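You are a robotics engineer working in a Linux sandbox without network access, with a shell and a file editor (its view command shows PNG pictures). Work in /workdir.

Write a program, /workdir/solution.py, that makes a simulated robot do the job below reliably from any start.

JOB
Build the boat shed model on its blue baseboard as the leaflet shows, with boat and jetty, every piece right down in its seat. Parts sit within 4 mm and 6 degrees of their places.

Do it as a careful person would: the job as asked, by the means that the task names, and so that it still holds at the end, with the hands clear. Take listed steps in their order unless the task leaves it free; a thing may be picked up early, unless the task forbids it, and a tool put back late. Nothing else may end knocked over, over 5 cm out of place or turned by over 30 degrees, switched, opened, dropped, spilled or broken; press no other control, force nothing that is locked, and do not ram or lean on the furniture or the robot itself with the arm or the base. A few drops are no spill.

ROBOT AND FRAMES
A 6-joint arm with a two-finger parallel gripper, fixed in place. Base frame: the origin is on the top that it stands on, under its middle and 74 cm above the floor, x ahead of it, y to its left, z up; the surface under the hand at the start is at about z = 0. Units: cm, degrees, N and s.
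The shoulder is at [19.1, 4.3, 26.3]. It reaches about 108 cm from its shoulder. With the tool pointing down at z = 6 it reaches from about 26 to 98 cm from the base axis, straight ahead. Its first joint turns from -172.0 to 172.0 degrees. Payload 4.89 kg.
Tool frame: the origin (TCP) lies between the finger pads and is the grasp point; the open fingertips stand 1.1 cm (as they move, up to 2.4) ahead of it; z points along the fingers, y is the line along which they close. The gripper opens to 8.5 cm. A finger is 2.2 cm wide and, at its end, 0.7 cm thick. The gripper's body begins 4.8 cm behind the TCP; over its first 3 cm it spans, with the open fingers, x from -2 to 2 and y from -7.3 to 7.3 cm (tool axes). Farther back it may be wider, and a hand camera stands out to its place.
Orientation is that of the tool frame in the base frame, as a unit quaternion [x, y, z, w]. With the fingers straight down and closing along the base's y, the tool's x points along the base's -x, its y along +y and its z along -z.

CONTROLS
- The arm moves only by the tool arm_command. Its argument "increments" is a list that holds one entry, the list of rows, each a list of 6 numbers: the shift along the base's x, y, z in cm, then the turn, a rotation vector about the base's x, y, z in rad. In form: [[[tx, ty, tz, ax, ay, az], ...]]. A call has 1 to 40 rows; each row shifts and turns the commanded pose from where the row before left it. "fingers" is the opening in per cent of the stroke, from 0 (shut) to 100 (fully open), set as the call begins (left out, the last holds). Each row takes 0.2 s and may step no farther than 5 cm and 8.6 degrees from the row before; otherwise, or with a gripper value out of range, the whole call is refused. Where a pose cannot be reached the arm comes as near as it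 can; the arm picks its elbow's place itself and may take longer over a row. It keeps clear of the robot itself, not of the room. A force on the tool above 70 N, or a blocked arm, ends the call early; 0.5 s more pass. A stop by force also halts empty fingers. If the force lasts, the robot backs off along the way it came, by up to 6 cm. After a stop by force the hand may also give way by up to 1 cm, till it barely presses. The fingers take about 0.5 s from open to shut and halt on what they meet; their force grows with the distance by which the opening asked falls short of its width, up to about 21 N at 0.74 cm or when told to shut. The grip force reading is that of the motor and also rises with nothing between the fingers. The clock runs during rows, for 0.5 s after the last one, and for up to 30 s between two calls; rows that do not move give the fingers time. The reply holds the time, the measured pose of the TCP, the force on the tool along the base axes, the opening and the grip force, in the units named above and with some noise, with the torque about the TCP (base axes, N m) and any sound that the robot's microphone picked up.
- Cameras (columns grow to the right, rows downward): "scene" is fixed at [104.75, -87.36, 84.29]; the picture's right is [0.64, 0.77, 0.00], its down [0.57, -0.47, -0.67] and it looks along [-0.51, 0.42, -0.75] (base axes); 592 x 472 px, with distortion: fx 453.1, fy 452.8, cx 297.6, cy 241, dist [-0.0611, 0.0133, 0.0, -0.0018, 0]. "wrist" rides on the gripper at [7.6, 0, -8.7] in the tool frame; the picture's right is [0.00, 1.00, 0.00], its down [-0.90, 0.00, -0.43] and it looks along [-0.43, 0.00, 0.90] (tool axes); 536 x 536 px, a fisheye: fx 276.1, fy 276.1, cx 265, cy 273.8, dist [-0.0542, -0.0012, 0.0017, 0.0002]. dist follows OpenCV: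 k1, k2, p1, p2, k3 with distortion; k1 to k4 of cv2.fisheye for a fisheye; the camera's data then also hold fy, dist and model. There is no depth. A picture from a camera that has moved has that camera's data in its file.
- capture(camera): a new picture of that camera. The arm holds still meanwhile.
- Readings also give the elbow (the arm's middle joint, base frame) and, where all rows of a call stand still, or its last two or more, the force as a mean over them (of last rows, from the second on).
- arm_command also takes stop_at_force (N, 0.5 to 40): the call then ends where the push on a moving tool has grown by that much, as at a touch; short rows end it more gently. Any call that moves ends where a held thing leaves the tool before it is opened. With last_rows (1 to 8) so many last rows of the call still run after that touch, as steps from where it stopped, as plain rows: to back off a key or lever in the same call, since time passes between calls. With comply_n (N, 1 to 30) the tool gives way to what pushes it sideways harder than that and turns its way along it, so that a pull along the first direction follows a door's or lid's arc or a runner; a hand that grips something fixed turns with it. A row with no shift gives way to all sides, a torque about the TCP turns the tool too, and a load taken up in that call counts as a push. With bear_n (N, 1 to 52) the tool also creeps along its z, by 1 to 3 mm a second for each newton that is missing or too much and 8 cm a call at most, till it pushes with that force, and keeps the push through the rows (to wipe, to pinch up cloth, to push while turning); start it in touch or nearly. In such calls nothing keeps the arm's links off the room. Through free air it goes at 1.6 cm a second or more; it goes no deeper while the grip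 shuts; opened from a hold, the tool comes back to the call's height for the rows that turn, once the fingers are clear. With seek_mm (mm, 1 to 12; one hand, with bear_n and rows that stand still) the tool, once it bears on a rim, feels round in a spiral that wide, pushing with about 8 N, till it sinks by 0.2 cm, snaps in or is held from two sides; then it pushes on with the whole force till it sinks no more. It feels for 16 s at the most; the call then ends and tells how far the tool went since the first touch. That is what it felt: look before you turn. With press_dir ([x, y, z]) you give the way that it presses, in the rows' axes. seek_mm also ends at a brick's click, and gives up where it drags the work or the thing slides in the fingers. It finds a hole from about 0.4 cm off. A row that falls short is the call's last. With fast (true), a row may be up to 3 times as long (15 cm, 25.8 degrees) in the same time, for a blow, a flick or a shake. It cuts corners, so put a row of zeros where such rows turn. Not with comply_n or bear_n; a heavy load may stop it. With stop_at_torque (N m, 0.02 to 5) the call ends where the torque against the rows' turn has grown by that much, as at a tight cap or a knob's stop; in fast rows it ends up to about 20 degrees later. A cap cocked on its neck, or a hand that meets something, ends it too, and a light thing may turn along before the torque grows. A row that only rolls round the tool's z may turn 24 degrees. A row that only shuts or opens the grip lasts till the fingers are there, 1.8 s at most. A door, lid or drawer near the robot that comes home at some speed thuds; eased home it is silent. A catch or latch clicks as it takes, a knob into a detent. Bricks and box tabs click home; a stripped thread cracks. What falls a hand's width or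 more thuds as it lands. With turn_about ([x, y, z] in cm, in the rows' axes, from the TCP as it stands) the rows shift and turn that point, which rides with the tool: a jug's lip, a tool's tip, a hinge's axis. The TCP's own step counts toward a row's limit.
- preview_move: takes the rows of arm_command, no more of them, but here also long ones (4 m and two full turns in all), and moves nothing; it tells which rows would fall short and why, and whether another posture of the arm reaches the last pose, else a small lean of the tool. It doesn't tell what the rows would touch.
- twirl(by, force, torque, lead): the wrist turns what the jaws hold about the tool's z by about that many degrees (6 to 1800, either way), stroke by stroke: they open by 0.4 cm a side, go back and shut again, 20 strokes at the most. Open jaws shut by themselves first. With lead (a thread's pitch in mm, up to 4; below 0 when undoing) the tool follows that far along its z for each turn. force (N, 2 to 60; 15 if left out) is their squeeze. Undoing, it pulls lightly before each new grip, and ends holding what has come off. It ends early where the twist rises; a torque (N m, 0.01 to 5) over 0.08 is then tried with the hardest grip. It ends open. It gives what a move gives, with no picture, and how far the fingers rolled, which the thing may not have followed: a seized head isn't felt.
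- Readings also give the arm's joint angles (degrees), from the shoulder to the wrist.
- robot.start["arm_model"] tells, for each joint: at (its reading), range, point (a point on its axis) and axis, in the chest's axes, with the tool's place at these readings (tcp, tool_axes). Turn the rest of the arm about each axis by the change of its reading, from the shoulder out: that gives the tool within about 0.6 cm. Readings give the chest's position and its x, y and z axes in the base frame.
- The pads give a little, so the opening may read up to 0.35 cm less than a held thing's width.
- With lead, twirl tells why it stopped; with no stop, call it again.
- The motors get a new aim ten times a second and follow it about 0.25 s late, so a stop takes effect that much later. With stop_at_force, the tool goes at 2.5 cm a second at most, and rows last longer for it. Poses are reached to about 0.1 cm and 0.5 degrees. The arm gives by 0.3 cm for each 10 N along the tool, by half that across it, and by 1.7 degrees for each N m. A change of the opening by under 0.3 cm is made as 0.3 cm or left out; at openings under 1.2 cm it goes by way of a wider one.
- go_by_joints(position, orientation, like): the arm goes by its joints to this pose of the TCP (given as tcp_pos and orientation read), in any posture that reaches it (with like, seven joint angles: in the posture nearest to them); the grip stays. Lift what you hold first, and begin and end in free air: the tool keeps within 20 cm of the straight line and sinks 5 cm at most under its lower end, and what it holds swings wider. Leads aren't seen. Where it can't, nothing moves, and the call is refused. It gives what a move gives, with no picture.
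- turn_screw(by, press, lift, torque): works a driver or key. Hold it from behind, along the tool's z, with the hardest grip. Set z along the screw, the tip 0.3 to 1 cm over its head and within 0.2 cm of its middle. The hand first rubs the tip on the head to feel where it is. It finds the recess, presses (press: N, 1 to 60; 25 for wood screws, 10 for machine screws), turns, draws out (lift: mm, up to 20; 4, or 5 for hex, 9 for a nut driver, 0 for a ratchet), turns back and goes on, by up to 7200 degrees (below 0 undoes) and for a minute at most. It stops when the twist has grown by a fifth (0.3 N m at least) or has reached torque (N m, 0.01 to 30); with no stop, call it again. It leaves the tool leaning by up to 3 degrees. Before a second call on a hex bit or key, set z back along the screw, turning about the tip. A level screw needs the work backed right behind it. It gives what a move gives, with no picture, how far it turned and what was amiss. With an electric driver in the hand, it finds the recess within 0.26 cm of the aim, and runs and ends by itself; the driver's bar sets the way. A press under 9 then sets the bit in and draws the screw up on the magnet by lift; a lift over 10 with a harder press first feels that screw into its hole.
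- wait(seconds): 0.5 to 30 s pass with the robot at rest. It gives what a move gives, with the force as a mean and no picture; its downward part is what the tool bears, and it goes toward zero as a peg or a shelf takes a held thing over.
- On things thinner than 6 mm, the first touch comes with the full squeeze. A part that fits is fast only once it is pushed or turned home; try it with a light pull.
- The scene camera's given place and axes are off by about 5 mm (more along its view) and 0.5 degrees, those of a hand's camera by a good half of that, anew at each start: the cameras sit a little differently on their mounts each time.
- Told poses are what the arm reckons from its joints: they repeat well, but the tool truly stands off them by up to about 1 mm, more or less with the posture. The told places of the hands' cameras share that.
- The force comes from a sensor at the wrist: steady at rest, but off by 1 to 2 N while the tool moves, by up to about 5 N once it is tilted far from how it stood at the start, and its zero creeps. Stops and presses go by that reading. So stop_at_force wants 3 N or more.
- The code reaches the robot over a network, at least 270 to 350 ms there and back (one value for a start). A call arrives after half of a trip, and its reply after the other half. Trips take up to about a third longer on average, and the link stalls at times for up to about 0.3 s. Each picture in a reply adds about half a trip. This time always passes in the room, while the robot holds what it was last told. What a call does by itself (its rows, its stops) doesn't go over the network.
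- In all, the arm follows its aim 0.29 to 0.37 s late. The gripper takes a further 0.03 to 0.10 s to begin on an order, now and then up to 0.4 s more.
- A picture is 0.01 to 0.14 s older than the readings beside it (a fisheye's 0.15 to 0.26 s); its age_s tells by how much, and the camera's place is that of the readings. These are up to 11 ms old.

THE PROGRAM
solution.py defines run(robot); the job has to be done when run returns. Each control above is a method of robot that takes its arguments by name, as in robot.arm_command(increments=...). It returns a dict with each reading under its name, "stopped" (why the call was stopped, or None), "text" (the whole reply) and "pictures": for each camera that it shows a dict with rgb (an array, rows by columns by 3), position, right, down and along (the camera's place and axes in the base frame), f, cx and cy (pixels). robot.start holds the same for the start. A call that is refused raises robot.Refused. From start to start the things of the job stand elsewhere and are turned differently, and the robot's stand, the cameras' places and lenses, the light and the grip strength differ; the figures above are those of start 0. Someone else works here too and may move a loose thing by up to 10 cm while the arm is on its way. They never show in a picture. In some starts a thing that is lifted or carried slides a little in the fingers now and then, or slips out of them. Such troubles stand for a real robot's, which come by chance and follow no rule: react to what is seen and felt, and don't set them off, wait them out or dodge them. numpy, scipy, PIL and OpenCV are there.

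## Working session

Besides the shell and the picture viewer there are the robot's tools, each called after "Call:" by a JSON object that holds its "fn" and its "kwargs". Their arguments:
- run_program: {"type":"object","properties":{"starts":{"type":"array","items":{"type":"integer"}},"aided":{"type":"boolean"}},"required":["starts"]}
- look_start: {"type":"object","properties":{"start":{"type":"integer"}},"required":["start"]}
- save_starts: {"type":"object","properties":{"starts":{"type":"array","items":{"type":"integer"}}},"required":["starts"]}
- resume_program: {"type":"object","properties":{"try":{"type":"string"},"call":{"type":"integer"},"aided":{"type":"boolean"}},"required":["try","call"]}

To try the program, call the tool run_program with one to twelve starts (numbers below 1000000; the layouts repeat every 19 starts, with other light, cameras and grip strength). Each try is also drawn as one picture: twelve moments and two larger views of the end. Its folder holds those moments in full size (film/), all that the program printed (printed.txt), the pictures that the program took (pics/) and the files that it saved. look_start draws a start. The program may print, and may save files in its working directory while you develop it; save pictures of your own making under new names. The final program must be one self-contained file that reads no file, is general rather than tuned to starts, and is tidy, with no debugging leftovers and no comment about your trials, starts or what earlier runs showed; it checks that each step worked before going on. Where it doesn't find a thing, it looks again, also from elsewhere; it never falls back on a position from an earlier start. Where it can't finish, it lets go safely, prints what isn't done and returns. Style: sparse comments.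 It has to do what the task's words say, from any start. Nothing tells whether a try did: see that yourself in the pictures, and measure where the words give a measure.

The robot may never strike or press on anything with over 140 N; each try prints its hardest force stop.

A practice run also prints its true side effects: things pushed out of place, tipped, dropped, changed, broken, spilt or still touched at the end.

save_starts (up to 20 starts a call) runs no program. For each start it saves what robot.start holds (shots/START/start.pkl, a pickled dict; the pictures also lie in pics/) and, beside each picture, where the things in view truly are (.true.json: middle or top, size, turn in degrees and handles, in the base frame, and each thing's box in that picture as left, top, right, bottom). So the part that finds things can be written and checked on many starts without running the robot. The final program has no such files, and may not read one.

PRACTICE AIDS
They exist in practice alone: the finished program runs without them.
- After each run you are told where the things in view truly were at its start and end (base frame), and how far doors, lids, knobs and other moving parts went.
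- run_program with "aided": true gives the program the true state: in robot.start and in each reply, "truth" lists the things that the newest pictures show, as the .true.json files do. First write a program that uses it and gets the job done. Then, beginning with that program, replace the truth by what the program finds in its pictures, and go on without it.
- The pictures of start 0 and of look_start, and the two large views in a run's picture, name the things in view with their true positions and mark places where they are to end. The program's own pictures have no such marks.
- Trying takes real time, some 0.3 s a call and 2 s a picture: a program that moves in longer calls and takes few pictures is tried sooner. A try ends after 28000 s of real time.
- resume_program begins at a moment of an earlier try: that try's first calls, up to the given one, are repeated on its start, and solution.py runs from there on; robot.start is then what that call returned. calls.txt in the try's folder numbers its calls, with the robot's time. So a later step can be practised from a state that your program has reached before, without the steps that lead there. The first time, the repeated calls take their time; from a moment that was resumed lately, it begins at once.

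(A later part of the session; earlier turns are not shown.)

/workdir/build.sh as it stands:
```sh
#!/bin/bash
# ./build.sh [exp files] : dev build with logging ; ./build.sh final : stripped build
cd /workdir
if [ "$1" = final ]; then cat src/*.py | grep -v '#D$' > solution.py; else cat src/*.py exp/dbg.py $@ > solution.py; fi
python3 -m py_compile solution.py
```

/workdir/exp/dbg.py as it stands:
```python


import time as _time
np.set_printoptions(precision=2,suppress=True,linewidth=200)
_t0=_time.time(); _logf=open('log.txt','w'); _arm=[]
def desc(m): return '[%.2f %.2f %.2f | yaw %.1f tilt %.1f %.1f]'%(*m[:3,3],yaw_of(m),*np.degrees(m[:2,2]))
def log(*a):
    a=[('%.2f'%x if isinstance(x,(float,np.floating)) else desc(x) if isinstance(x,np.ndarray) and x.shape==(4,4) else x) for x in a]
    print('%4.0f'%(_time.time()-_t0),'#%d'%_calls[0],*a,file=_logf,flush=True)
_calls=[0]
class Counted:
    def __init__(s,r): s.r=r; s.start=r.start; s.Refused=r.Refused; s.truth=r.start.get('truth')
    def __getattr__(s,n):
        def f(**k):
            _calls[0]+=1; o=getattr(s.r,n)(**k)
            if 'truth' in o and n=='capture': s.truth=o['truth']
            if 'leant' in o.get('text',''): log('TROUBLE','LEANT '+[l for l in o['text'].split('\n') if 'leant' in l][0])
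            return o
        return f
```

```bash
cd /workdir; cat src/e_kit.py; cat src/d_arm.py
```

```text
# ---------------------------------------------------------------- kinds of parts, their grips and the leaflet's steps
# A colour is a range of each of the three channels of View.tint; colours can be added up.

BLUE = (-0.08, 0.02), (0.16, 0.28), (0.0, 0.75)
PINE = (0.24, 0.33), (-0.26, -0.08), (-0.8, 0.6)
TAN = (0.32, 0.43), (-0.45, -0.14), (-1.2, 0.6)
RED = (0.6, 1.3), (-0.15, 0.12), (-2.3, -0.1)
WHITE = (0.12, 0.2), (0.0, 0.14), (0.1, 1.1)
TEAK = (0.37, 0.62), (-0.3, 0.0), (-1.2, 0.35)
BARE_TEAK = (0.31, 0.38), (-0.08, 0.07), (-0.8, 0.1)
WALNUT = (0.26, 0.48), (-0.25, 0.06), (-2.1, 0.1)
GREEN = (-0.04, 0.04), (-0.05, 0.06), (-0.6, 0.4)
GROUND = (-0.08, 0.06), (-0.06, 0.28), (-0.7, 0.75)
BOARD_MARKS = [(BLUE, np.array([(0, 0, 3)] + [(x, y, 3) for x in (-13.5, -7, 7, 13.5) for y in (-9.3, -5, 0, 5, 9.3)]))]
LEAFLET_MARKS = [(WHITE, np.array([(0.5, y, 1.2) for y in (0, -19, -12, -6, 6, 12, 19)])),
                 (GREEN, np.array([(-2, y, 0) for y in range(-24, 25, 6)] + [(2, -24, 0), (2, 24, 0)]))]


class Grip:
    """A tool pose in a part's frame. A firm grip is good for seating the part, any other only for carrying it."""

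    def __init__(self, tool, span, cost, firm=False):
        self.tool, self.cost, self.firm = tool, cost, firm
        self.axis, self.centre, self.width = span


def top_grip(centre, past, width, cost, flip, pitch=0.0, roll=0.0, skew=0.0, firm=True):
    tool = at(*centre) @ turned(EX, roll) @ turned(EY, pitch) @ upright((0, 0, 0), flip + skew)
    cost += abs(pitch) / 15 + abs(roll) / 3 + abs(skew) / 2
    grip = Grip(backed(tool, tip_ahead(width) - past), (EY, centre, width), cost, firm and not (roll or skew))
    grip.desc = (centre, flip, pitch, roll, skew)  #D
    return grip


def plain_grips(width, *places):
    return [top_grip((x, 0, z), 0, width, cost + (0.4 if x * (90 - flip) < 0 else 0), flip, pitch)
            for x, z, cost in places for flip in (0, 180) for pitch in (0, -12, 12)]


def boat_grips():
    for x, flip, pitch, roll, skew in itertools.product(
            (-0.9, -2.2, 0.3, -3.4), (0, 180), range(-40, 41, 5), (0, -6, 6, -12, 12), (0, -8, 8)):
        low = 0.5 + 1.1 * np.sin(np.radians(abs(pitch))) + 2.2 * np.sin(np.radians(abs(roll)))
        past = (1.7 - low) / np.cos(np.radians(pitch))
        yield top_grip((x, 0, 1.7), past, 3.8, abs(x + 0.9) / 3, flip, pitch, roll, skew, x > -3 and abs(pitch) <= 15)


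def jetty_grips():
    for x, flip, pitch, roll, skew in itertools.product(
            (0, -1.8, 1.8, -3.6, 3.6, -5.2, 5.2, -6.2, 6.2), (0, 180), range(-48, 49, 6), range(-45, 46, 5), (0, -8, 8)):
        past = 1.0 + min(0.6, 1.4 * np.sin(np.radians(abs(roll))))
        yield top_grip((x, 0, 3.4), past, 3.2, abs(x) / 3, flip, pitch, roll, skew, abs(x) < 2 and abs(pitch) <= 15)


def end_grips(bar):
    """Grips from which most of a bar stands out ahead of the hand."""
    return [top_grip((inset - bar.hi[0], 0, 0.3 + 1.1 * np.sin(np.radians(pitch))), 0, bar.size[1], 0, 0, -pitch, firm=False)
            for inset in (2.2, 4.5) for pitch in (0, 25, 45)]


def spread_out(pts, most):
    chosen = [pts[np.linalg.norm(pts[:, :2], axis=1).argmin()]]
    away = np.linalg.norm(pts - chosen[0], axis=1)
    while len(chosen) < most and away.max() > 0.8:
        chosen.append(pts[away.argmax()])
        away = np.minimum(away, np.linalg.norm(pts - chosen[-1], axis=1))
    return np.array(chosen)


class Kind:
    """A kind of part.

    levels: heights at which it is sought by colour; foot, rack: how it is stored.
    grips: ways to take it upright; spans: (axis, centre, width) of faces to take it by in any stance.
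    ups: its axes that point upward in a stance, grouped by how many new grips it takes to right it from there.
    keys: points that guide it into its seat; entry: how deep it goes in; probes: shifts to try where it does not.
    """

    def __init__(self, name, shape, colour, levels, grips, spans, ups, keys, entry, foot=0.0, rack=None, period=180,
                 probes=((0.14, 0), (0, 0.14))):
        self.name, self.shape, self.colour = name, shape, colour
        shape.colour = None if shape is BOAT else colour
        self.grips, self.spans = sorted(grips, key=lambda g: g.cost), spans
        self.keys, self.entry = np.array([(-keys, 0, 0), (keys, 0, 0)], float), entry
        self.foot, self.period, self.probes = foot, period, probes
        self.turns, self.flip = [at(yaw=yaw) for yaw in range(0, 360, period)], about(shape.middle, turned(EX, 180))
        self.rack = rack and Shape([box(-rack[0], rack[0], -rack[1], rack[1], -foot, rack[2] - foot)], creases=False)
        self.inside, self.core = self._filled(levels, 24), self._filled(np.arange(0.25, shape.hi[2], 0.25), 60)
        self.stances = [(rank, self._standing(up)) for rank, group in enumerate([[EZ]] + ups) for up in group]

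    def _filled(self, levels, most):
        xy = grid_over((np.floor(self.shape.lo[:2]), self.shape.hi[:2]), 0.25).reshape(-1, 2)
        pts = np.c_[np.tile(xy, (len(levels), 1)), np.repeat(levels, len(xy))]
        return spread_out(pts[self.shape.depth(pts) > 0.19], most)

    def _standing(self, up):
        turn = swing(up, EZ)
        return shifted(turn, -np.r_[apply(turn, self.shape.middle)[:2], apply(turn, self.shape.corners)[:, 2].min()])

    def stance(self, up):
        return max(self.stances, key=lambda stance: stance[1][2, :3] @ up)

    def lookalikes(self):
        """Turns that leave the rough outline much as it is, without those that leave the part just as it is."""
        length, found = np.eye(3)[self.shape.size.argmax()], []
        for rot, roll in itertools.product(Rotation.create_group("O").as_matrix(), (0, 30, 60)):
            turn = about(self.core.mean(0), turned(length, roll) @ frame(rot))
            if ((self.shape.depth(apply(turn, self.core)) > -0.45).mean() > 0.75
                    and all(apart(turn @ same, other)[1] > 5 for same in self.turns for other in found)):
                found.append(turn)
        return found

    @functools.lru_cache(maxsize=8)
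    def odd_grips(self, up):
        """Grips for the part with this direction upward; the cheapest let the hand set it down nearest to upright."""
        up, grips = unit(np.array(up)), []
        for span, pitch, flip in itertools.product(self.spans, (0, -15, 15, -30, 30, -45, 45), (0, 180)):
            axis, centre, width = span
            if abs(axis @ up) > 0.8:
                continue
            top = unit(up - axis * (axis @ up))
            aim = frame(np.c_[np.cross(axis, top), axis, top]) @ turned(EY, pitch) @ upright((0, 0, 0), flip)
            rank, stance = next(((r, s) for r, s in self.stances if not too_flat(s @ aim)), (9, None))
            if rank > self.stance(up)[0]:
                continue
            corner = -1.1 * np.clip(3 * top @ aim[:3, 0], -1, 1)
            hand, tip = hand_skin(min(8.5, width + 0.7)), tip_ahead(width)
            pad = grid_over(((-1.05, tip - 3.5), (1.1, tip)), 0.1).reshape(-1, 2)
            for depth in (0.9, 0.65, 0.45, 0.3, 0.15, 0.05, -0.25, -0.5):
                tool = at(*(centre - top * depth)) @ aim @ at(-corner, 0, -tip)
                away = unit(stance[2, :3] - axis * (axis @ stance[2, :3]))
                tool = shifted(tool, away * max(0, 0.3 - apply(stance @ tool, hand_skin(width))[:, 2].min()))
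                area = 0.01 * min((self.shape.depth(apply(tool, np.insert(pad, 1, y, 1))) > 0).sum()
                                  for y in (0.1 - width / 2, width / 2 - 0.1))
                if area > 0.1 and all(self.shape.depth(apply(backed(tool, d), hand)).max() < -0.1 for d in (0, 2)):
                    lever = np.linalg.norm(centre - self.core.mean(0))
                    grips.append(Grip(tool, span, 20 + 8 * rank + 0.6 / area + lever / 8))
                    grips[-1].desc = (axis, centre, pitch, flip, depth, round(area, 2), rank)  #D
        return sorted(grips, key=lambda g: g.cost)


def spans(axis, width, xs, zs):
    return [(axis, np.array([x, 0, z]), width) for x in xs for z in zs]


def wall_kind(name, shape):
    corners = np.array([-1, 1]) * (shape.hi[0] - 0.45)
    return Kind(name, shape, RED, (2.6, 8.0), plain_grips(0.6, (0, 6.0, 0), (-1.5, 6.0, 1), (1.5, 6.0, 1)),
                spans(EY, 0.6, (-2.8, 0, 2.8), (7.4,)) + spans(EZ, 7.2, corners, (4.8,)), [[EX, -EX], [EY, -EY]],
                3, 1.2, 0.5, (6.5, 2.8, 1.5))


SOCKET_DEPTH = 2.0
BEAM_LEVEL = 9.5 - SOCKET_DEPTH
TRUSS_LEVEL = BEAM_LEVEL + 1.2
RIDGE = 2.5
BAR_UPS = [[EX, -EX], [EY, -EY, -EZ]]
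BAR_PLACES = (-7.5, -5, -2.5, 2.5, 5, 7.5)

jetty = Kind("jetty", JETTY, TEAK + BARE_TEAK, (3.5,), jetty_grips(),
             spans(EY, 3.2, (-3, 0, 3), (3.4,)) + spans(EZ, 0.8, (-2, 0, 2), (3.4,)), BAR_UPS, 5, 2.0)
rowing_boat = Kind("boat", BOAT, WHITE, (2.0,), boat_grips(),
                   spans(EY, 3.7, (-2.2, -1, 0), (1.2,)) + spans(EZ, 2.3, (-2.2, 0), (1.15,)),
                   [[EX], [EY, -EY, -EZ]], 2.5, 0.7, period=360)
door_wall, window_wall = wall_kind("door wall", DOOR_WALL), wall_kind("window wall", WINDOW_WALL)
post = Kind("post", POST, PINE, (2.6, 4.6, 6.6, 9.1), plain_grips(1.4, (0, 7.2, 0), (0, 8.5, 1)),
            [span for axis in (EX, EY) for span in spans(axis, 1.4, (0,), (1.5, 3.2, 4.9, 6.6, 8.3))],
            [[EX, -EX, EY, -EY]], 0.7, SOCKET_DEPTH, 0.4, (2.8, 2.8, 1.8), period=90)
beam = Kind("beam", BEAM, TAN, (0.9,), plain_grips(1.8, *[(x, 0.25, abs(x) / 3) for x in (0, -2, 2, -4, 4)]),
            spans(EY, 1.8, BAR_PLACES, (0.6,)) + spans(EZ, 1.2, BAR_PLACES, (0.6,)), BAR_UPS, 10, 2.1)
roof_truss = Kind("truss", TRUSS, PINE, (0.9, 2.4, 3.9, 5.4),
                  plain_grips(1.4, (0, 3.4, 0), (0, 4.2, 0.3), (0, 4.9, 1.2), (-2.3, 3.6, 1.5), (2.3, 3.6, 1.5)),
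                  spans(EY, 1.4, (-5.5, 0, 5.5), (0.9, 2.2)) + spans(EX, 7.9, (0,), (4.05, 4.2, 4.35)), [[EY, -EY]],
                  6, 0.9, 0.4, (9.8, 3.0, 0.8))
roof_purlin = Kind("purlin", PURLIN, WALNUT, (1.5,),
                   plain_grips(1.2, *[(x, 0.35, abs(x) / 3) for x in (-2.6, 2.6, -4, 4, -5.5, 5.5, -7, 7)]),
                   spans(EY, 1.2, BAR_PLACES, (0.95,)) + spans(EZ, 1.9, BAR_PLACES, (0.95,)), BAR_UPS, 10, 1.8,
                   probes=((0, 0.08), (0.14, 0)))
BOAT_MARKS = [(TAN, np.array([(x, y, 1.9) for x in (-3.4, 0.5) for y in (-0.8, 0, 0.8)])),
              (GROUND, np.array([(x, y, 0) for x in (-5, 0, 5) for y in (-4.5, 4.5)]))]

# Seats in the baseboard's frame, in the leaflet's order.
STEPS = ([(jetty, at(6.2, -7.4, -2.0)), (rowing_boat, at(3.43, 2.5, 0)), (door_wall, at(-10, 2.5, -1.2, 90))]
         + [(window_wall, at(x, 8.5, -1.2)) for x in (-5, 5)]
         + [(post, at(x, y, -SOCKET_DEPTH)) for x, y in SOCKETS]
         + [(beam, at(0, y, BEAM_LEVEL)) for y in (8.5, -3.5)]
         + [(roof_truss, at(x, RIDGE, TRUSS_LEVEL, 90)) for x in (-10, 0, 10)]
         + [(roof_purlin, at(0, RIDGE + y, TRUSS_LEVEL + z)) for y, z in ((4.6, 2.6), (-4.6, 2.6), (0, 5.4))])
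KINDS = [roof_truss, beam, roof_purlin, door_wall, window_wall, post, jetty, rowing_boat]


# ---------------------------------------------------------------- the arm

def upright(pos, yaw):
    """Tool pose with the fingers straight down and the camera's side toward the given heading."""
    return frame(spin(EZ * np.radians(yaw)) @ np.diag([1.0, -1.0, -1.0]), pos)


def leaning(pos, toward, lean, yaw):
    """The same, with the fingertips swung toward a level direction."""
    return frame(spin(np.cross(toward, EZ) * np.radians(lean)) @ upright(pos, yaw)[:3, :3], pos)


def backed(tool, by):
    return tool @ at(z=-by)


def too_flat(tool):
    return tool[2, 2] > -0.52


class Arm:
    FOLDED = 162.0
    GIRTH = np.repeat([4.7, 5.2, 6.35, 6.35], 8)

    def __init__(self, robot):
        self.robot = robot
        self.mount = np.eye(4)
        model = robot.start["arm_model"]
        pts, side = np.array(model["point"]), np.array(model["axis"][1])
        flat = pts - np.outer(pts @ side, side)
        self.shoulder = pts[0] + robot.start["chest position"]
        self.upper, self.fore = np.linalg.norm(flat[3] - flat[1]), np.linalg.norm(flat[4] - flat[3])
        self.sideways = (pts[5] - pts[0]) @ side
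        self.wrist = abs((pts[6] - pts[5]) @ np.array(model["axis"][5]))
        self.length = (np.array(model["tcp"]) - pts[5]) @ np.array(model["axis"][6])
        self.read(robot.start)
        self.aim = self.pose

    def read(self, reply):
        self.pose = frame(Rotation.from_quat(reply["orientation"]).as_matrix(), reply["tcp_pos"])
        self.gap = reply["finger_gap"]
        self.force = np.array(reply["force"], float)
        self.last = reply  #D
        return reply["stopped"]

    def outward(self, pos):
        return unit((pos - self.shoulder) * (1, 1, 0))

    def _wrist(self, pose):
        """The first joint's angle, and the places of the last two wrist joints and the forearm's end."""
        top = pose[:3, 3] - self.length * pose[:3, 2] - self.shoulder
        first = np.arctan2(top[1], top[0]) - np.arcsin(min(1.0, self.sideways / np.hypot(*top[:2])))
        side = np.array([-np.sin(first), np.cos(first), 0])
        knee = top - self.wrist * unit(np.cross(pose[:3, 2], side))
        return first, top, knee, knee - self.sideways * side

    def posture(self, pose):
        """First joint, elbow bend and last joint for a tool pose; the bend is 0 when out of reach."""
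        first, top, knee, end = self._wrist(pose)
        a, b = self.upper, self.fore
        bend = np.arccos(np.clip((end @ end - a * a - b * b) / (2 * a * b), -1, 1))
        last = np.arctan2(np.cross(knee - top, pose[:3, 0]) @ pose[:3, 2], (knee - top) @ pose[:3, 0])
        return np.degrees([first, bend, last])

    def reaches(self, pose, bend=9.0):
        _, elbow, last = self.posture(pose)
        return bend < elbow < self.FOLDED and abs(last) < 172

    def drawn_in(self, pose, bend=9.0):
        out = self.outward(pose[:3, 3])
        for _ in range(300):
            elbow = self.posture(pose)[1]
            if bend < elbow < self.FOLDED:
                break
            pose = shifted(pose, out * (0.2 if elbow > 90 else -0.2))
        return pose

    def links(self, pose):
        """Points along the axes of the wrist's housings and the near end of the forearm; GIRTH holds their radii."""
        _, top, knee, end = self._wrist(pose)
        bones = ((top + 8 * pose[:3, 2], top), (top, knee - 2 * unit(top - knee)),
                 (knee, end - 2 * unit(knee - end)), (end, 0.75 * end))
        return self.shoulder + np.vstack([np.linspace(a, b, 8) for a, b in bones])

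    def _split(self, pose):
        """The tool's lean as a rotation vector, its heading unwrapped for the last joint, and that joint's angle."""
        axis = np.cross(-EZ, pose[:3, 2])
        lean = unit(axis) * np.arctan2(np.linalg.norm(axis), -pose[2, 2])
        first, _, last = self.posture(pose)
        rough = first + 180 - last
        return lean, rough + wrap(heading(spin(-lean) @ pose[:3, 0]) - rough), last

    def path(self, here, goal, step=3.6, turn=7.0):
        """Poses along a straight line, bent where the elbow or the last joint would pass its range."""
        (lean0, yaw0, last0), (lean1, yaw1, last1) = self._split(here), self._split(goal)
        angle = np.hypot(yaw1 - yaw0, np.degrees(np.linalg.norm(lean1 - lean0))) * 1.1
        n = int(max(1, np.ceil(apart(here, goal)[0] / step), np.ceil(angle / turn)))
        poses = []
        for s in np.arange(1, n + 1) / n:
            rot = spin(lean0 + s * (lean1 - lean0)) @ upright((0, 0, 0), yaw0 + s * (yaw1 - yaw0))[:3, :3]
            pose = self.drawn_in(frame(rot, here[:3, 3] + s * (goal[:3, 3] - here[:3, 3])), 7)
            rough = last0 + s * (last1 - last0)
            last = rough + wrap(self.posture(pose)[2] - rough)
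            poses.append(pose @ at(yaw=np.clip(last, -173.5, 173.5) - last))
        return poses

    def allows(self, poses):
        """Whether the arm can run through the poses without meeting the robot itself."""
        poses = [self.pose] + poses[::-(len(poses) // 40 + 1)][::-1]
        rows = [np.r_[b[:3, 3] - a[:3, 3], rotvec(b @ inv(a))].tolist() for a, b in zip(poses, poses[1:])]
        text = self.robot.preview_move(increments=[rows])["text"]
        if "every row is in reach" not in text: log('preview', text[:200])  #D
        return "every row is in reach" in text

    def follow(self, poses, rest=2, gap=None, **options):
        """Runs through the poses and keeps track of the commanded one, which the arm meets to about a millimetre."""
        if gap is not None:
            options["fingers"] = float(np.clip(gap / 8.5 * 100, 0, 100))
        poses = poses + (poses or [self.aim])[-1:] * rest
        while poses:
            start, rows = self.aim, []
            while poses and len(rows) < 40:
                row = np.r_[poses[0][:3, 3] - self.aim[:3, 3], rotvec(poses[0] @ inv(self.aim))]
                parts = int(max(np.linalg.norm(row[:3]) / 4.9, np.linalg.norm(row[3:]) / 0.147)) + 1
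                row = np.r_[(row[:3] / parts).round(2), (row[3:] / parts).round(3)]
                self.aim = frame(spin(row[3:]) @ self.aim[:3, :3], self.aim[:3, 3] + row[:3])
                rows.append(row.tolist())
                poses = poses[parts == 1:]
            stopped = self.read(self.robot.arm_command(increments=[rows], **options))
            if stopped:
                way = unit(self.aim[:3, 3] - start[:3, 3])
                self.aim = shifted(self.aim, way * (way @ (self.pose - self.aim)[:3, 3]))
            far, turn = apart(self.aim, self.pose)
            if (stopped or not poses) and (far > 0.4 or turn > 2):
                log('aim reset', far, turn)  #D
                self.aim = self.pose
                stopped = stopped or "fell short"
            if stopped:
                log('stopped', stopped, self.force)  #D
                return stopped

    def go(self, goal, step=3.6, **options):
        return self.follow(self.path(self.pose, goal, step), **options)

    def slide(self, shift, step, rest=1, **options):
        """A straight shift without any turn."""
        n = max(1, int(np.ceil(np.linalg.norm(shift) / step - 1e-6)))
        return self.follow([shifted(self.aim, shift * (k + 1) / n) for k in range(n)], rest, **options)

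    def trim(self, goal, keys, within):
        """Comes to the goal anew, from different sides, until points that ride with the tool are near enough."""
        want = apply(goal, keys)
        self.go(goal, 0.5)
        for k in range(8):
            have = apply(self.pose, keys)
            miss = (want - have) * (1, 1, 0)
            if np.linalg.norm(miss, axis=1).max() < within + 0.006 * k:
                break
            turn = wrap(heading(want[1] - want[0]) - heading(have[1] - have[0]))
            goal = shifted(about(want.mean(0), at(yaw=turn / 2)) @ goal, miss.mean(0) / 2)
            self.follow([shifted(goal, apply(at(yaw=137 * k), (0.12, 0, 0.2))), goal])

    def grip(self, gap):
        self.follow([], 3, gap)

    def look(self):
        pic = self.robot.capture(camera="wrist")["pictures"]["wrist"]
        return View(pic, self.mount, [(hand_shape(round(self.gap, 1)), self.pose)])

    def look_scene(self):
        return View(self.robot.capture(camera="scene")["pictures"]["scene"])


class Room:
    """How high things stand at each place, for keeping the hand and what it holds clear of them."""
    CELL = 0.2

    def __init__(self, arm, bodies, furniture):
        self.arm = arm
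        self.furniture = [(shape, inv(pose)) for shape, pose in furniture]
        self.origin = arm.shoulder[:2] - 120
        self.map = np.zeros((1200, 1200), np.uint8)
        self.widened = {}
        self.things = cKDTree(np.vstack([-EZ] + [apply(pose, shape.skin) for shape, pose in bodies]))
        solids = [apply(pose, s) for shape, pose in bodies for s in shape.solids]
        for solid in sorted(solids, key=lambda s: s[:, 2].max()):
            outline = cv2.convexHull(np.rint((solid[:, :2] - self.origin) / self.CELL * 8).astype(np.int32))
            cv2.fillConvexPoly(self.map, outline, int(np.clip(solid[:, 2].max() * 10 + 0.5, 0, 255)), shift=3)

    def height(self, pts, margin=0.0):
        n = int(round(margin / self.CELL))
        if n not in self.widened:
            self.widened[n] = cv2.dilate(self.map, cv2.getStructuringElement(cv2.MORPH_ELLIPSE, (2 * n + 1,) * 2))
        cells = np.rint((pts[:, :2] - self.origin) / self.CELL).astype(int).clip(0, len(self.map) - 1)
        return self.widened[n][cells[:, 1], cells[:, 0]] / 10

    def off_furniture(self, pts):
        return -np.max([shape.depth(apply(back, pts)) for shape, back in self.furniture], 0)

    def clears(self, pts, margin, above=None):
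        if (pts[:, 2] - self.height(pts, margin)).min() < (margin if above is None else above):
            return False
        on_column = (np.linalg.norm(pts[:, :2] - self.arm.shoulder[:2], axis=1) < 12) & (pts[:, 2] > 7)
        return not on_column.any() and self.off_furniture(pts).min() > margin + 0.3

    def admits(self, tool, gap, margin, load=None, above=None):
        links = self.arm.links(tool)
        spaces = links[:, 2], self.things.query(links, distance_upper_bound=7)[0], self.off_furniture(links) - 1 - margin
        if (np.min(spaces, 0) < self.arm.GIRTH).any():
            return False
        if load is not None and not self.clears(apply(tool, load), margin, above):
            return False
        return self.clears(apply(tool, hand_skin(round(gap, 1))), margin, above)

    def routes(self, goal, gap, load=None):
        """Lists of poses that lead up, across and down to the goal, the roomiest and most direct first."""
        arm, start = self.arm, self.arm.pose
        still = np.zeros(3)
        sidesteps = [(still, still)]
        for far, turn in itertools.product((6, 12), (0, 30, -30, 180)):
            leave, enter = (apply(at(z=1.5, yaw=turn), arm.outward(p[:3, 3]) * far) for p in (start, goal))
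            sidesteps += [(leave, still), (still, enter), (leave, enter)]
        for margin, (leave, enter) in itertools.product((1.6, 0.6), sidesteps):
            here, there = shifted(start, leave), shifted(goal, enter)
            lead, tail = arm.path(start, here, 2)[1:], arm.path(there, goal, 2)[1:]
            if not all(self.admits(p, gap, 0.4, load) for p in lead + tail[:-1]):
                continue
            for z in max(start[2, 3], goal[2, 3]) + np.arange(0, 30, 2.0):
                top, over = (arm.drawn_in(raised(p, z)) for p in (here, there))
                across = arm.path(top, over)
                if all(self.admits(p, gap, margin, load) for p in across[:-1]):
                    up, down = arm.path(here, top, 2.5), arm.path(over, there, 2.5)
                    if all(self.admits(p, gap, 0.0, load) for p in up + down):
                        yield lead + up + across + down + tail
                        break
                    if z > 30:
                        break


class Table:
    """The table top's extent and back edge, its bare stretches and some spots there for setting a part down."""
    CELL = 0.5

    def __init__(self, views, area, hub):
        grid = grid_over(area, self.CELL)
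        self.origin = area[0]
        self.space = ndimage.distance_transform_edt(colour_maps(views, GREEN, grid, [0])[0] > 0.25) * self.CELL
        merit = np.minimum(self.space, 9) - 0.2 * np.abs(np.linalg.norm(grid - hub[:2], axis=2) - 65)
        self.spots = []
        for _ in range(18):
            self.spots.append(grid.reshape(-1, 2)[merit.argmax()])
            merit[np.linalg.norm(grid - self.spots[-1], axis=2) < 6] = -np.inf
        patches, self.middle = ndimage.label(self.space > 1)[0], np.mean(area, 0)
        self.extents = self._extents(grid[patches == 1 + np.bincount(patches.ravel())[1:].argmax()])
        opposite = self.extents.reshape(2, 180)
        across = opposite.sum(0).argmin()
        self.back = at(*self.middle, 0, across + 180 * opposite[:, across].argmax()) @ at(opposite[:, across].max())

    def _extents(self, pts):
        """How far the points reach from the middle in each whole degree's direction."""
        angles = np.radians(np.arange(360))
        return ((pts[:, :2] - self.middle) @ np.array([np.cos(angles), np.sin(angles)])).max(0)

    def holds(self, pts):
        return (self._extents(pts) < self.extents).all()

    def bare(self, pts):
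        cells = (pts[:, 1::-1] - self.origin[::-1]) / self.CELL
        return ndimage.map_coordinates(self.space, cells.T, order=0) > 1.5
```

```bash
cd /workdir; cat exp/p.py; cat exp/e9.py; cat exp/e11.py; ./build.sh exp/state.py exp/e9.py exp/e11.py exp/p.py
```

```text
UPTO=1
def LOSE(b):
    p=b.loose(jetty)[0]; b.parts.remove(p); b.missing.append(p)


import pickle,traceback
def near(a,p,r=4): return [t for t in a.robot.truth or [] if p.kind.name.replace('purlin','roof beam') in t['name'] and np.linalg.norm(t['centre']-p.middle)<r]
_run=run; _init=Builder.__init__; _B=[]; _L=[]
def init(b,robot):
    _init(b,robot); _B.append(b); a=b.arm; look=a.look
    def look2():
        v=look(); _L.append((a.pose,a.gap,b.hold if b.held else None,b.board,[(p.kind.name,p.pose,p.step,p.seat,p is b.held) for p in b.parts],[m for _,m in b.racks]))
        if b.held and robot.truth:
            b.bodies()
            for t in near(a,b.held)[:1]: log('  truth-est',(t['centre']-b.held.middle)@a.pose[:3,:3],'tilt',t['tilt'],tilt_of(b.held.pose))
        return v
    a.look=look2
Builder.__init__=init
_log=log
def log(*a):
    _log(*a)
    if a[0]=='TROUBLE': print('#%d'%_calls[0],a[1])
def run(robot):
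    try: _run(Counted(robot))
    except Exception as e: print('CRASH',repr(e)); log(traceback.format_exc())
    b=_B[0]; pickle.dump((_L,b.arm.mount,b.board),open('log.pkl','wb'))


def _run(robot):
    b=restore(robot); b.calibrate=lambda:None; sv=b.survey; b.survey=lambda fallen: sv(fallen) if fallen else None
    LOSE(b)
    steps=b.steps_left
    b.steps_left=lambda: [k for k in steps() if k<UPTO]
    try: b.build()
    except (Failed,NotFound) as e: print('STOP',e)
    b.steps_left=steps; b.withdraw(); print(b.steps_left())
```

Call:
{"fn": "resume_program", "kwargs": {"try": "022_start74", "call": 42, "aided": true}}

```text
start 74: the program ran to its end; ended at 541 s after 160 calls; force stops 0; side effects: none; picture: runs/028_start74/film.png
truly, at the start (base frame, cm): boat shed baseboard middle [34.7, -49.0, 1.9], turned 138.0 degrees; model post middle [52.6, -75.0, 6.2], turned 135.0 degrees; model post middle [49.2, -71.7, 6.2], turned 135.0 degrees; model post middle [45.9, -68.4, 6.2], turned 135.0 degrees; model post middle [56.0, -71.6, 6.2], turned 135.0 degrees; model post middle [52.6, -68.3, 6.2], turned 135.0 degrees; model post middle [49.3, -65.0, 6.2], turned 135.0 degrees; model window wall middle [65.8, -55.1, 4.7], turned 135.0 degrees; model window wall middle [62.2, -58.7, 4.7], turned 135.0 degrees; model door wall middle [58.7, -62.2, 4.7], turned 135.0 degrees; model rowing boat middle [55.4, -89.1, 1.2], turned 92.0 degrees; model jetty middle [69.4, -77.8, 1.9], turned -167.0 degrees; model wall beam middle [57.1, -39.1, 0.6], turned -32.0 degrees; model wall beam middle [45.0, -38.2, 0.6], turned 127.0 degrees; model roof truss middle [19.5, -35.0, 3.8], turned 135.0 degrees; model roof truss middle [15.6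, -31.1, 3.8], turned 135.0 degrees
truly, at the end (base frame, cm): boat shed baseboard middle [34.7, -49.0, 1.9], turned 138.0 degrees; model post middle [52.6, -75.0, 6.2], turned 135.0 degrees; model post middle [49.2, -71.7, 6.2], turned 135.0 degrees; model post middle [45.9, -68.4, 6.2], turned 135.0 degrees; model post middle [56.0, -71.6, 6.2], turned 135.0 degrees; model post middle [52.6, -68.3, 6.2], turned 135.0 degrees; model post middle [49.3, -65.0, 6.2], turned 135.0 degrees; model window wall middle [65.8, -55.1, 4.7], turned 135.0 degrees; model window wall middle [62.2, -58.7, 4.7], turned 135.0 degrees; model door wall middle [58.7, -62.2, 4.7], turned 135.0 degrees; model rowing boat middle [55.4, -89.1, 1.2], turned 92.0 degrees; model jetty middle [35.1, -39.4, 2.9], turned 138.0 degrees; model wall beam middle [57.1, -39.1, 0.6], turned -32.0 degrees; model wall beam middle [45.1, -38.2, 0.6], turned 127.0 degrees; model roof truss middle [19.5, -35.0, 3.8], turned 135.0 degrees; model roof truss middle [15.6, -31.1, 3.8], turned 135.0 degrees
#39 the jetty had to be pushed nearer
#63 the jetty slipped out of the fingers
[1, 2, 3, 4, 5, 6, 7, 8, 9, 10, 11, 12, 13, 14, 15, 16, 17, 18]
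```

```bash
cd /workdir; cat lg.sh; ./lg.sh runs/028_start74 0 200 170 | grep -v cand | head -90
```

```text
#!/bin/bash
# compact log: lg.sh run from to
grep -a '^ *[0-9]* #' $1/log.txt | grep -av 'cand\|found\|stopped stopped in row [0-9]*: the force on the tool changed' | awk -v a=${2:-0} -v b=${3:-99999} '{n=substr($2,2)+0; if(n>=a&&n<=b){$1="";print}}' | sed 's/; the commanded.*//; s/time_s.*//' | cut -c1-${4:-130}
 #16 refit jetty [0.02 -0.02 0.03 | yaw -0.1 tilt 0.1 -0.0] 0.87 229 [1. 0.8 0.97 0.86 0.98 0.84]
 #17 plan beam ((np.float64(-7.300000000000001), 0, np.float64(0.7648800879147695)), 0, -25, 0.0, 0.0) 3.10 False
 #20 refit beam [0.07 -0.04 -0.01 | yaw -0.2 tilt 0.2 0.0] 1.00 238 [1. 1. 1. 1. 1. 1.]
 #23 gripped 1.79 [ 0.5 -0.5 0.7] [-0.07 -0.01 0.06 | yaw 0.1 tilt -0.0 -0.0]
 #24 rake [82.64 -79.59 2.05 | yaw -87.3 tilt -28.4 -5.6] [73.10 -76.61 2.05 | yaw -87.3 tilt -28.4 -5.6] 10
 #35 truth-est [-0.19 -0.05 0.28] tilt 2 0.25
 #35 measured [ 0.06 0.04 -0. 0.11 -1.98 0.07] 1.00 207
 #37 staged [-0.03 -0.07 0.10 | yaw 0.0 tilt -0.1 -0.1] [45.09 -38.10 0.00 | yaw 126.7 tilt 0.0 0.0] stopped in row 17: the force on the tool changed by as much as was as
 #39 TROUBLE the jetty had to be pushed nearer
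 #53 plan jetty ((-3.6, 0, 3.4), 0, -6, -35, 0) 5.40 False
 #56 refit jetty [-0.04 0.01 0.13 | yaw -0.1 tilt 0.0 0.0] 0.94 298 [0.91 0.94 1. 0.97 0.98 0.91]
 #59 gripped 3.15 [1. 0.8 1.1] [0.03 -0.06 -0.01 | yaw -0.2 tilt -0.1 -0.3]
 #61 truth-est [-0.08 -0.76 -0.18] tilt 0 34.49
 #61 measured [-0.56 0.02 0.71 1.47 -1.02 -0.07] 0.58 128
 #61 measured [ 0.01 -0.19 -0.1 34.87 0.15 0.04] 0.92 245
 #61 places [(np.float64(0.5), 0), (np.float64(0.5), 0), (np.float64(0.8), 0), (np.float64(0.8), 0), (np.float64(0.7), 0), (np.float64(0.6), 0), (np.float64(0.8), 0), (np
 #63 TROUBLE the jetty slipped out of the fingers
 #102 board [0.03 0.00 0.00 | yaw 0.0 tilt -0.0 0.0] 1.00 543 [1. 1. 1.]
 #102 board [-0.01 -0.00 0.01 | yaw -0.0 tilt 0.0 -0.0] 1.00 458 [1. 1. 1.]
 #102 board [0.03 -0.02 -0.01 | yaw 0.0 tilt -0.0 -0.0] 1.00 509 [1. 1. 1.]
 #102 board [-0.04 -0.00 -0.01 | yaw -0.0 tilt -0.0 0.0] 1.00 482 [1. 1. 1.]
 #103 plan jetty (array([0., 1., 0.]), array([3. , 0. , 3.4]), 45, 180, 0.15, np.float64(0.28), 1) 3.90 False
 #106 refit jetty [0.06 0.06 0.01 | yaw -0.4 tilt 0.1 0.2] 0.77 309 [0.97 0.75 0.91 0.57 0.98 0.83]
 #109 gripped 3.19 [ 0.6 -1.1 1.2] [-0.04 0.05 -0.02 | yaw -0.2 tilt -0.0 -0.3]
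 #111 truth-est [ 0.05 -0.11 0.08] tilt 180 178.94
 #111 measured [ 0.11 0.08 0.37 -0.7 1.14 0.92] 0.81 196
 #111 measured [ 0.11 0.08 0.37 -0.7 1.11 0.93] 0.80 196
 #111 places [(np.float64(7.9), 1), (np.float64(6.4), 1), (np.float64(16.6), 1), (np.float64(31.7), 1), (np.float64(31.7), 1), (np.float64(31.5), 1), (np.float64(31.2), 1
 #114 truth-est [ 0.27 -0.12 -0.33] tilt 88 90.36
 #114 measured [ 0.02 -0.06 -0.07 0.09 0.76 -0.65] 0.77 194
 #116 staged [-0.02 -0.01 0.01 | yaw -0.3 tilt 0.2 0.3] [22.78 -64.32 6.45 | yaw 29.9 tilt 28.6 -49.6] stopped in row 18: the force on the tool changed by as much as was 
 #119 plan jetty ((0, 0, 3.4), 180, -48, 0, 0) 5.40 False
 #122 refit jetty [-0.03 -0.03 -0.11 | yaw -0.2 tilt -0.2 -0.5] 0.80 272 [0.58 0.81 0.46 0.73 0.57 0.72]
 #125 gripped 3.19 [ 1. -0.7 1.5] [0.02 0.04 -0.02 | yaw -0.6 tilt 0.1 0.1]
 #127 truth-est [ 0.02 -0.04 0.06] tilt 90 89.76
 #127 measured [ 0.03 0.04 -0.01 0.38 0.17 0.33] 0.74 197
 #127 measured [ 0.03 0.03 -0.01 0.39 0.17 0.34] 0.74 197
 #127 places [(np.float64(0.9), 0), (np.float64(0.2), 0), (np.float64(0.3), 0), (np.float64(0.7), 0), (np.float64(0.4), 0), (np.float64(0.3), 0), (np.float64(0.1), 0), (n
 #130 truth-est [ 0.01 -0.07 0.02] tilt 0 0.20
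 #130 measured [ 0.02 -0.02 -0.05 0.08 0.14 -0.32] 0.74 197
 #132 staged [0.03 0.00 0.18 | yaw 0.5 tilt -0.0 0.2] [22.25 -73.01 -0.10 | yaw -90.0 tilt 0.0 0.0] stopped in row 16: the force on the tool changed by as much as was ask
 #135 plan jetty ((0, 0, 3.4), 180, 0, 0, 0) 5.40 True
 #138 refit jetty [0.12 0.03 0.06 | yaw 0.4 tilt -0.0 -0.0] 0.82 176 [0.52 1. 0.97 1. 0.58 0.97]
 #141 gripped 3.19 [ 0.5 -0.2 0.4] [0.02 0.05 0.03 | yaw -0.3 tilt -0.0 -0.1]
 #142 insert 0 0.00
 #145 truth-est [ 0.09 -0.05 0.03] tilt 0 0.08
 #145 hold [ 0.05 0.03 -0.07 0. 0.05 0.27] 0.84 151 [0.63 0.97 0.9 ]
 #145 hold [ 0.05 0.03 -0.07 0. 0.09 0.27] 0.84 151 [0.62 0.96 0.89]
 #145 board [0.04 0.02 0.02 | yaw -0.1 tilt 0.0 -0.0] 1.00 285 [1. 1. 1.]
 #148 truth-est [ 0.07 -0.11 0.07] tilt 0 0.05
 #148 hold [ 0.06 0.05 -0.08 0. -0.05 0.28] 0.99 151 [0.98 1. 0.99]
 #148 hold [ 0.06 0.05 -0.08 0. -0.08 0.28] 0.99 151 [0.98 1. 0.99]
 #148 board [-0.02 -0.02 0.01 | yaw 0.1 tilt -0.0 0.0] 0.99 300 [1. 0.99 1. ]
 #151 left [ 0. 0. 2.23 0. -0.01 2.24] [0. 0.2 0.6]
 #153 left [-0.01 0.03 0.02 -0.01 0.02 0.03] [ 0. -0.4 1.6]
 #153 left [-0.01 0.03 0.02 -0.01 0.02 0.03] [ 0. -0.4 1.6]
 #154 truth-est [ 0.03 -0.07 0.11] tilt 0 0.13
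 #154 hold [ 0.02 0.07 -0.05 0.01 0.09 0.19] 0.73 153 [0.47 0.86 0.77]
 #154 hold [ 0.1 0.07 -0.06 0. -0.26 0.24] 0.85 149 [0.72 0.88 0.89]
 #154 board [0.03 -0.00 0.00 | yaw 0.0 tilt 0.0 -0.1] 1.00 252 [1. 1. 1.]
 #154 left [-0.07 0.02 0.01 -0.07 -0.01 -0.01] [ 0. -0.4 1.6]
 #157 board [-0.02 0.02 -0.00 | yaw -0.0 tilt -0.0 0.0] 1.00 323 [1. 1. 1.]
 #157 sits jetty [0.00 0.00 0.01 | yaw 0.1 tilt -0.2 0.0] 0.82 176 0.03
```

View /workdir/runs/028_start74/film.png

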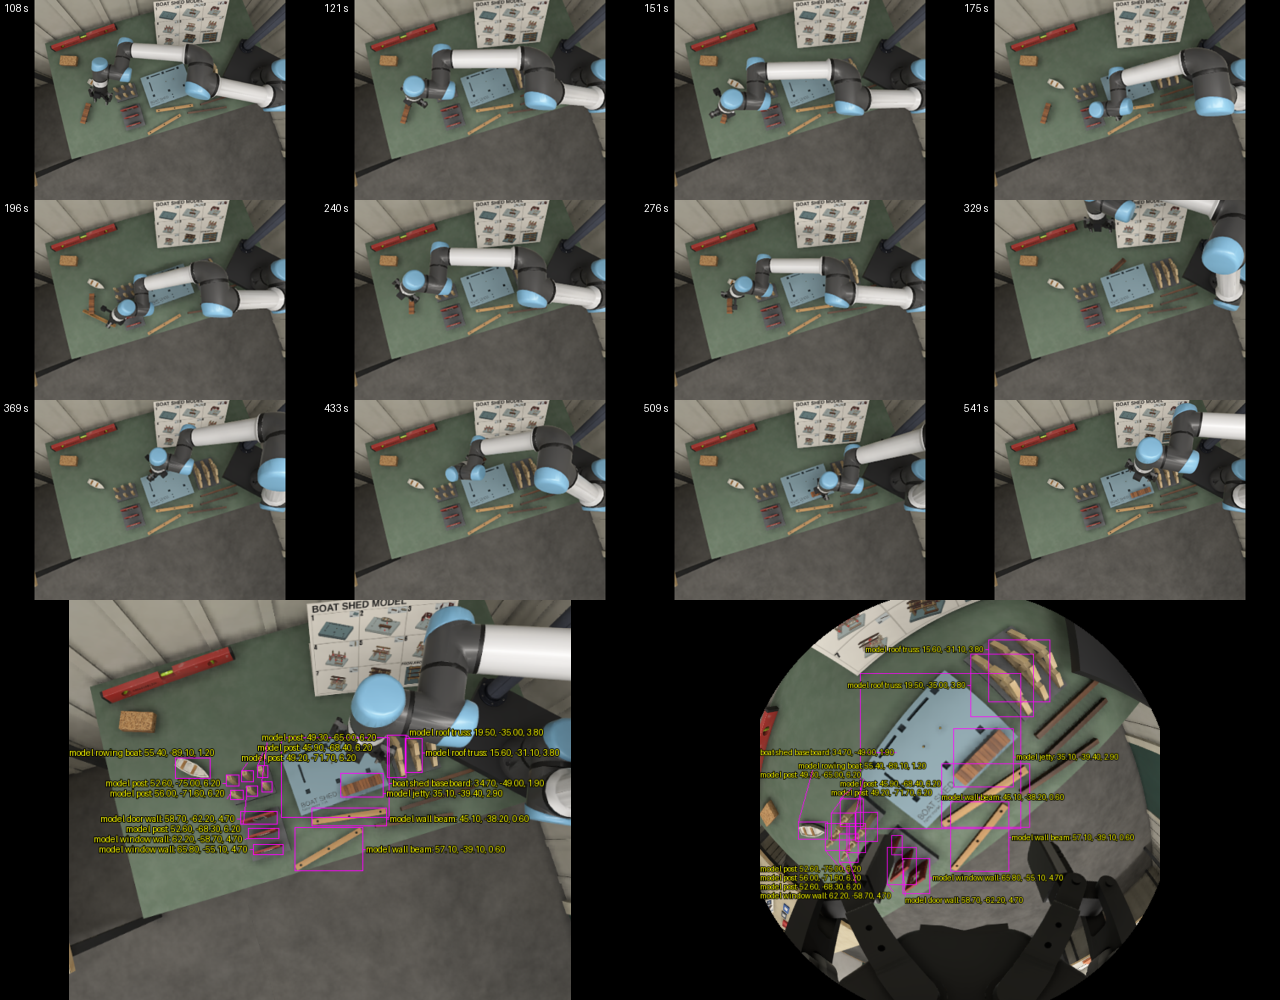

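```bash
cd /workdir; ./build.sh exp/e9.py
```

```text
(no output)
```

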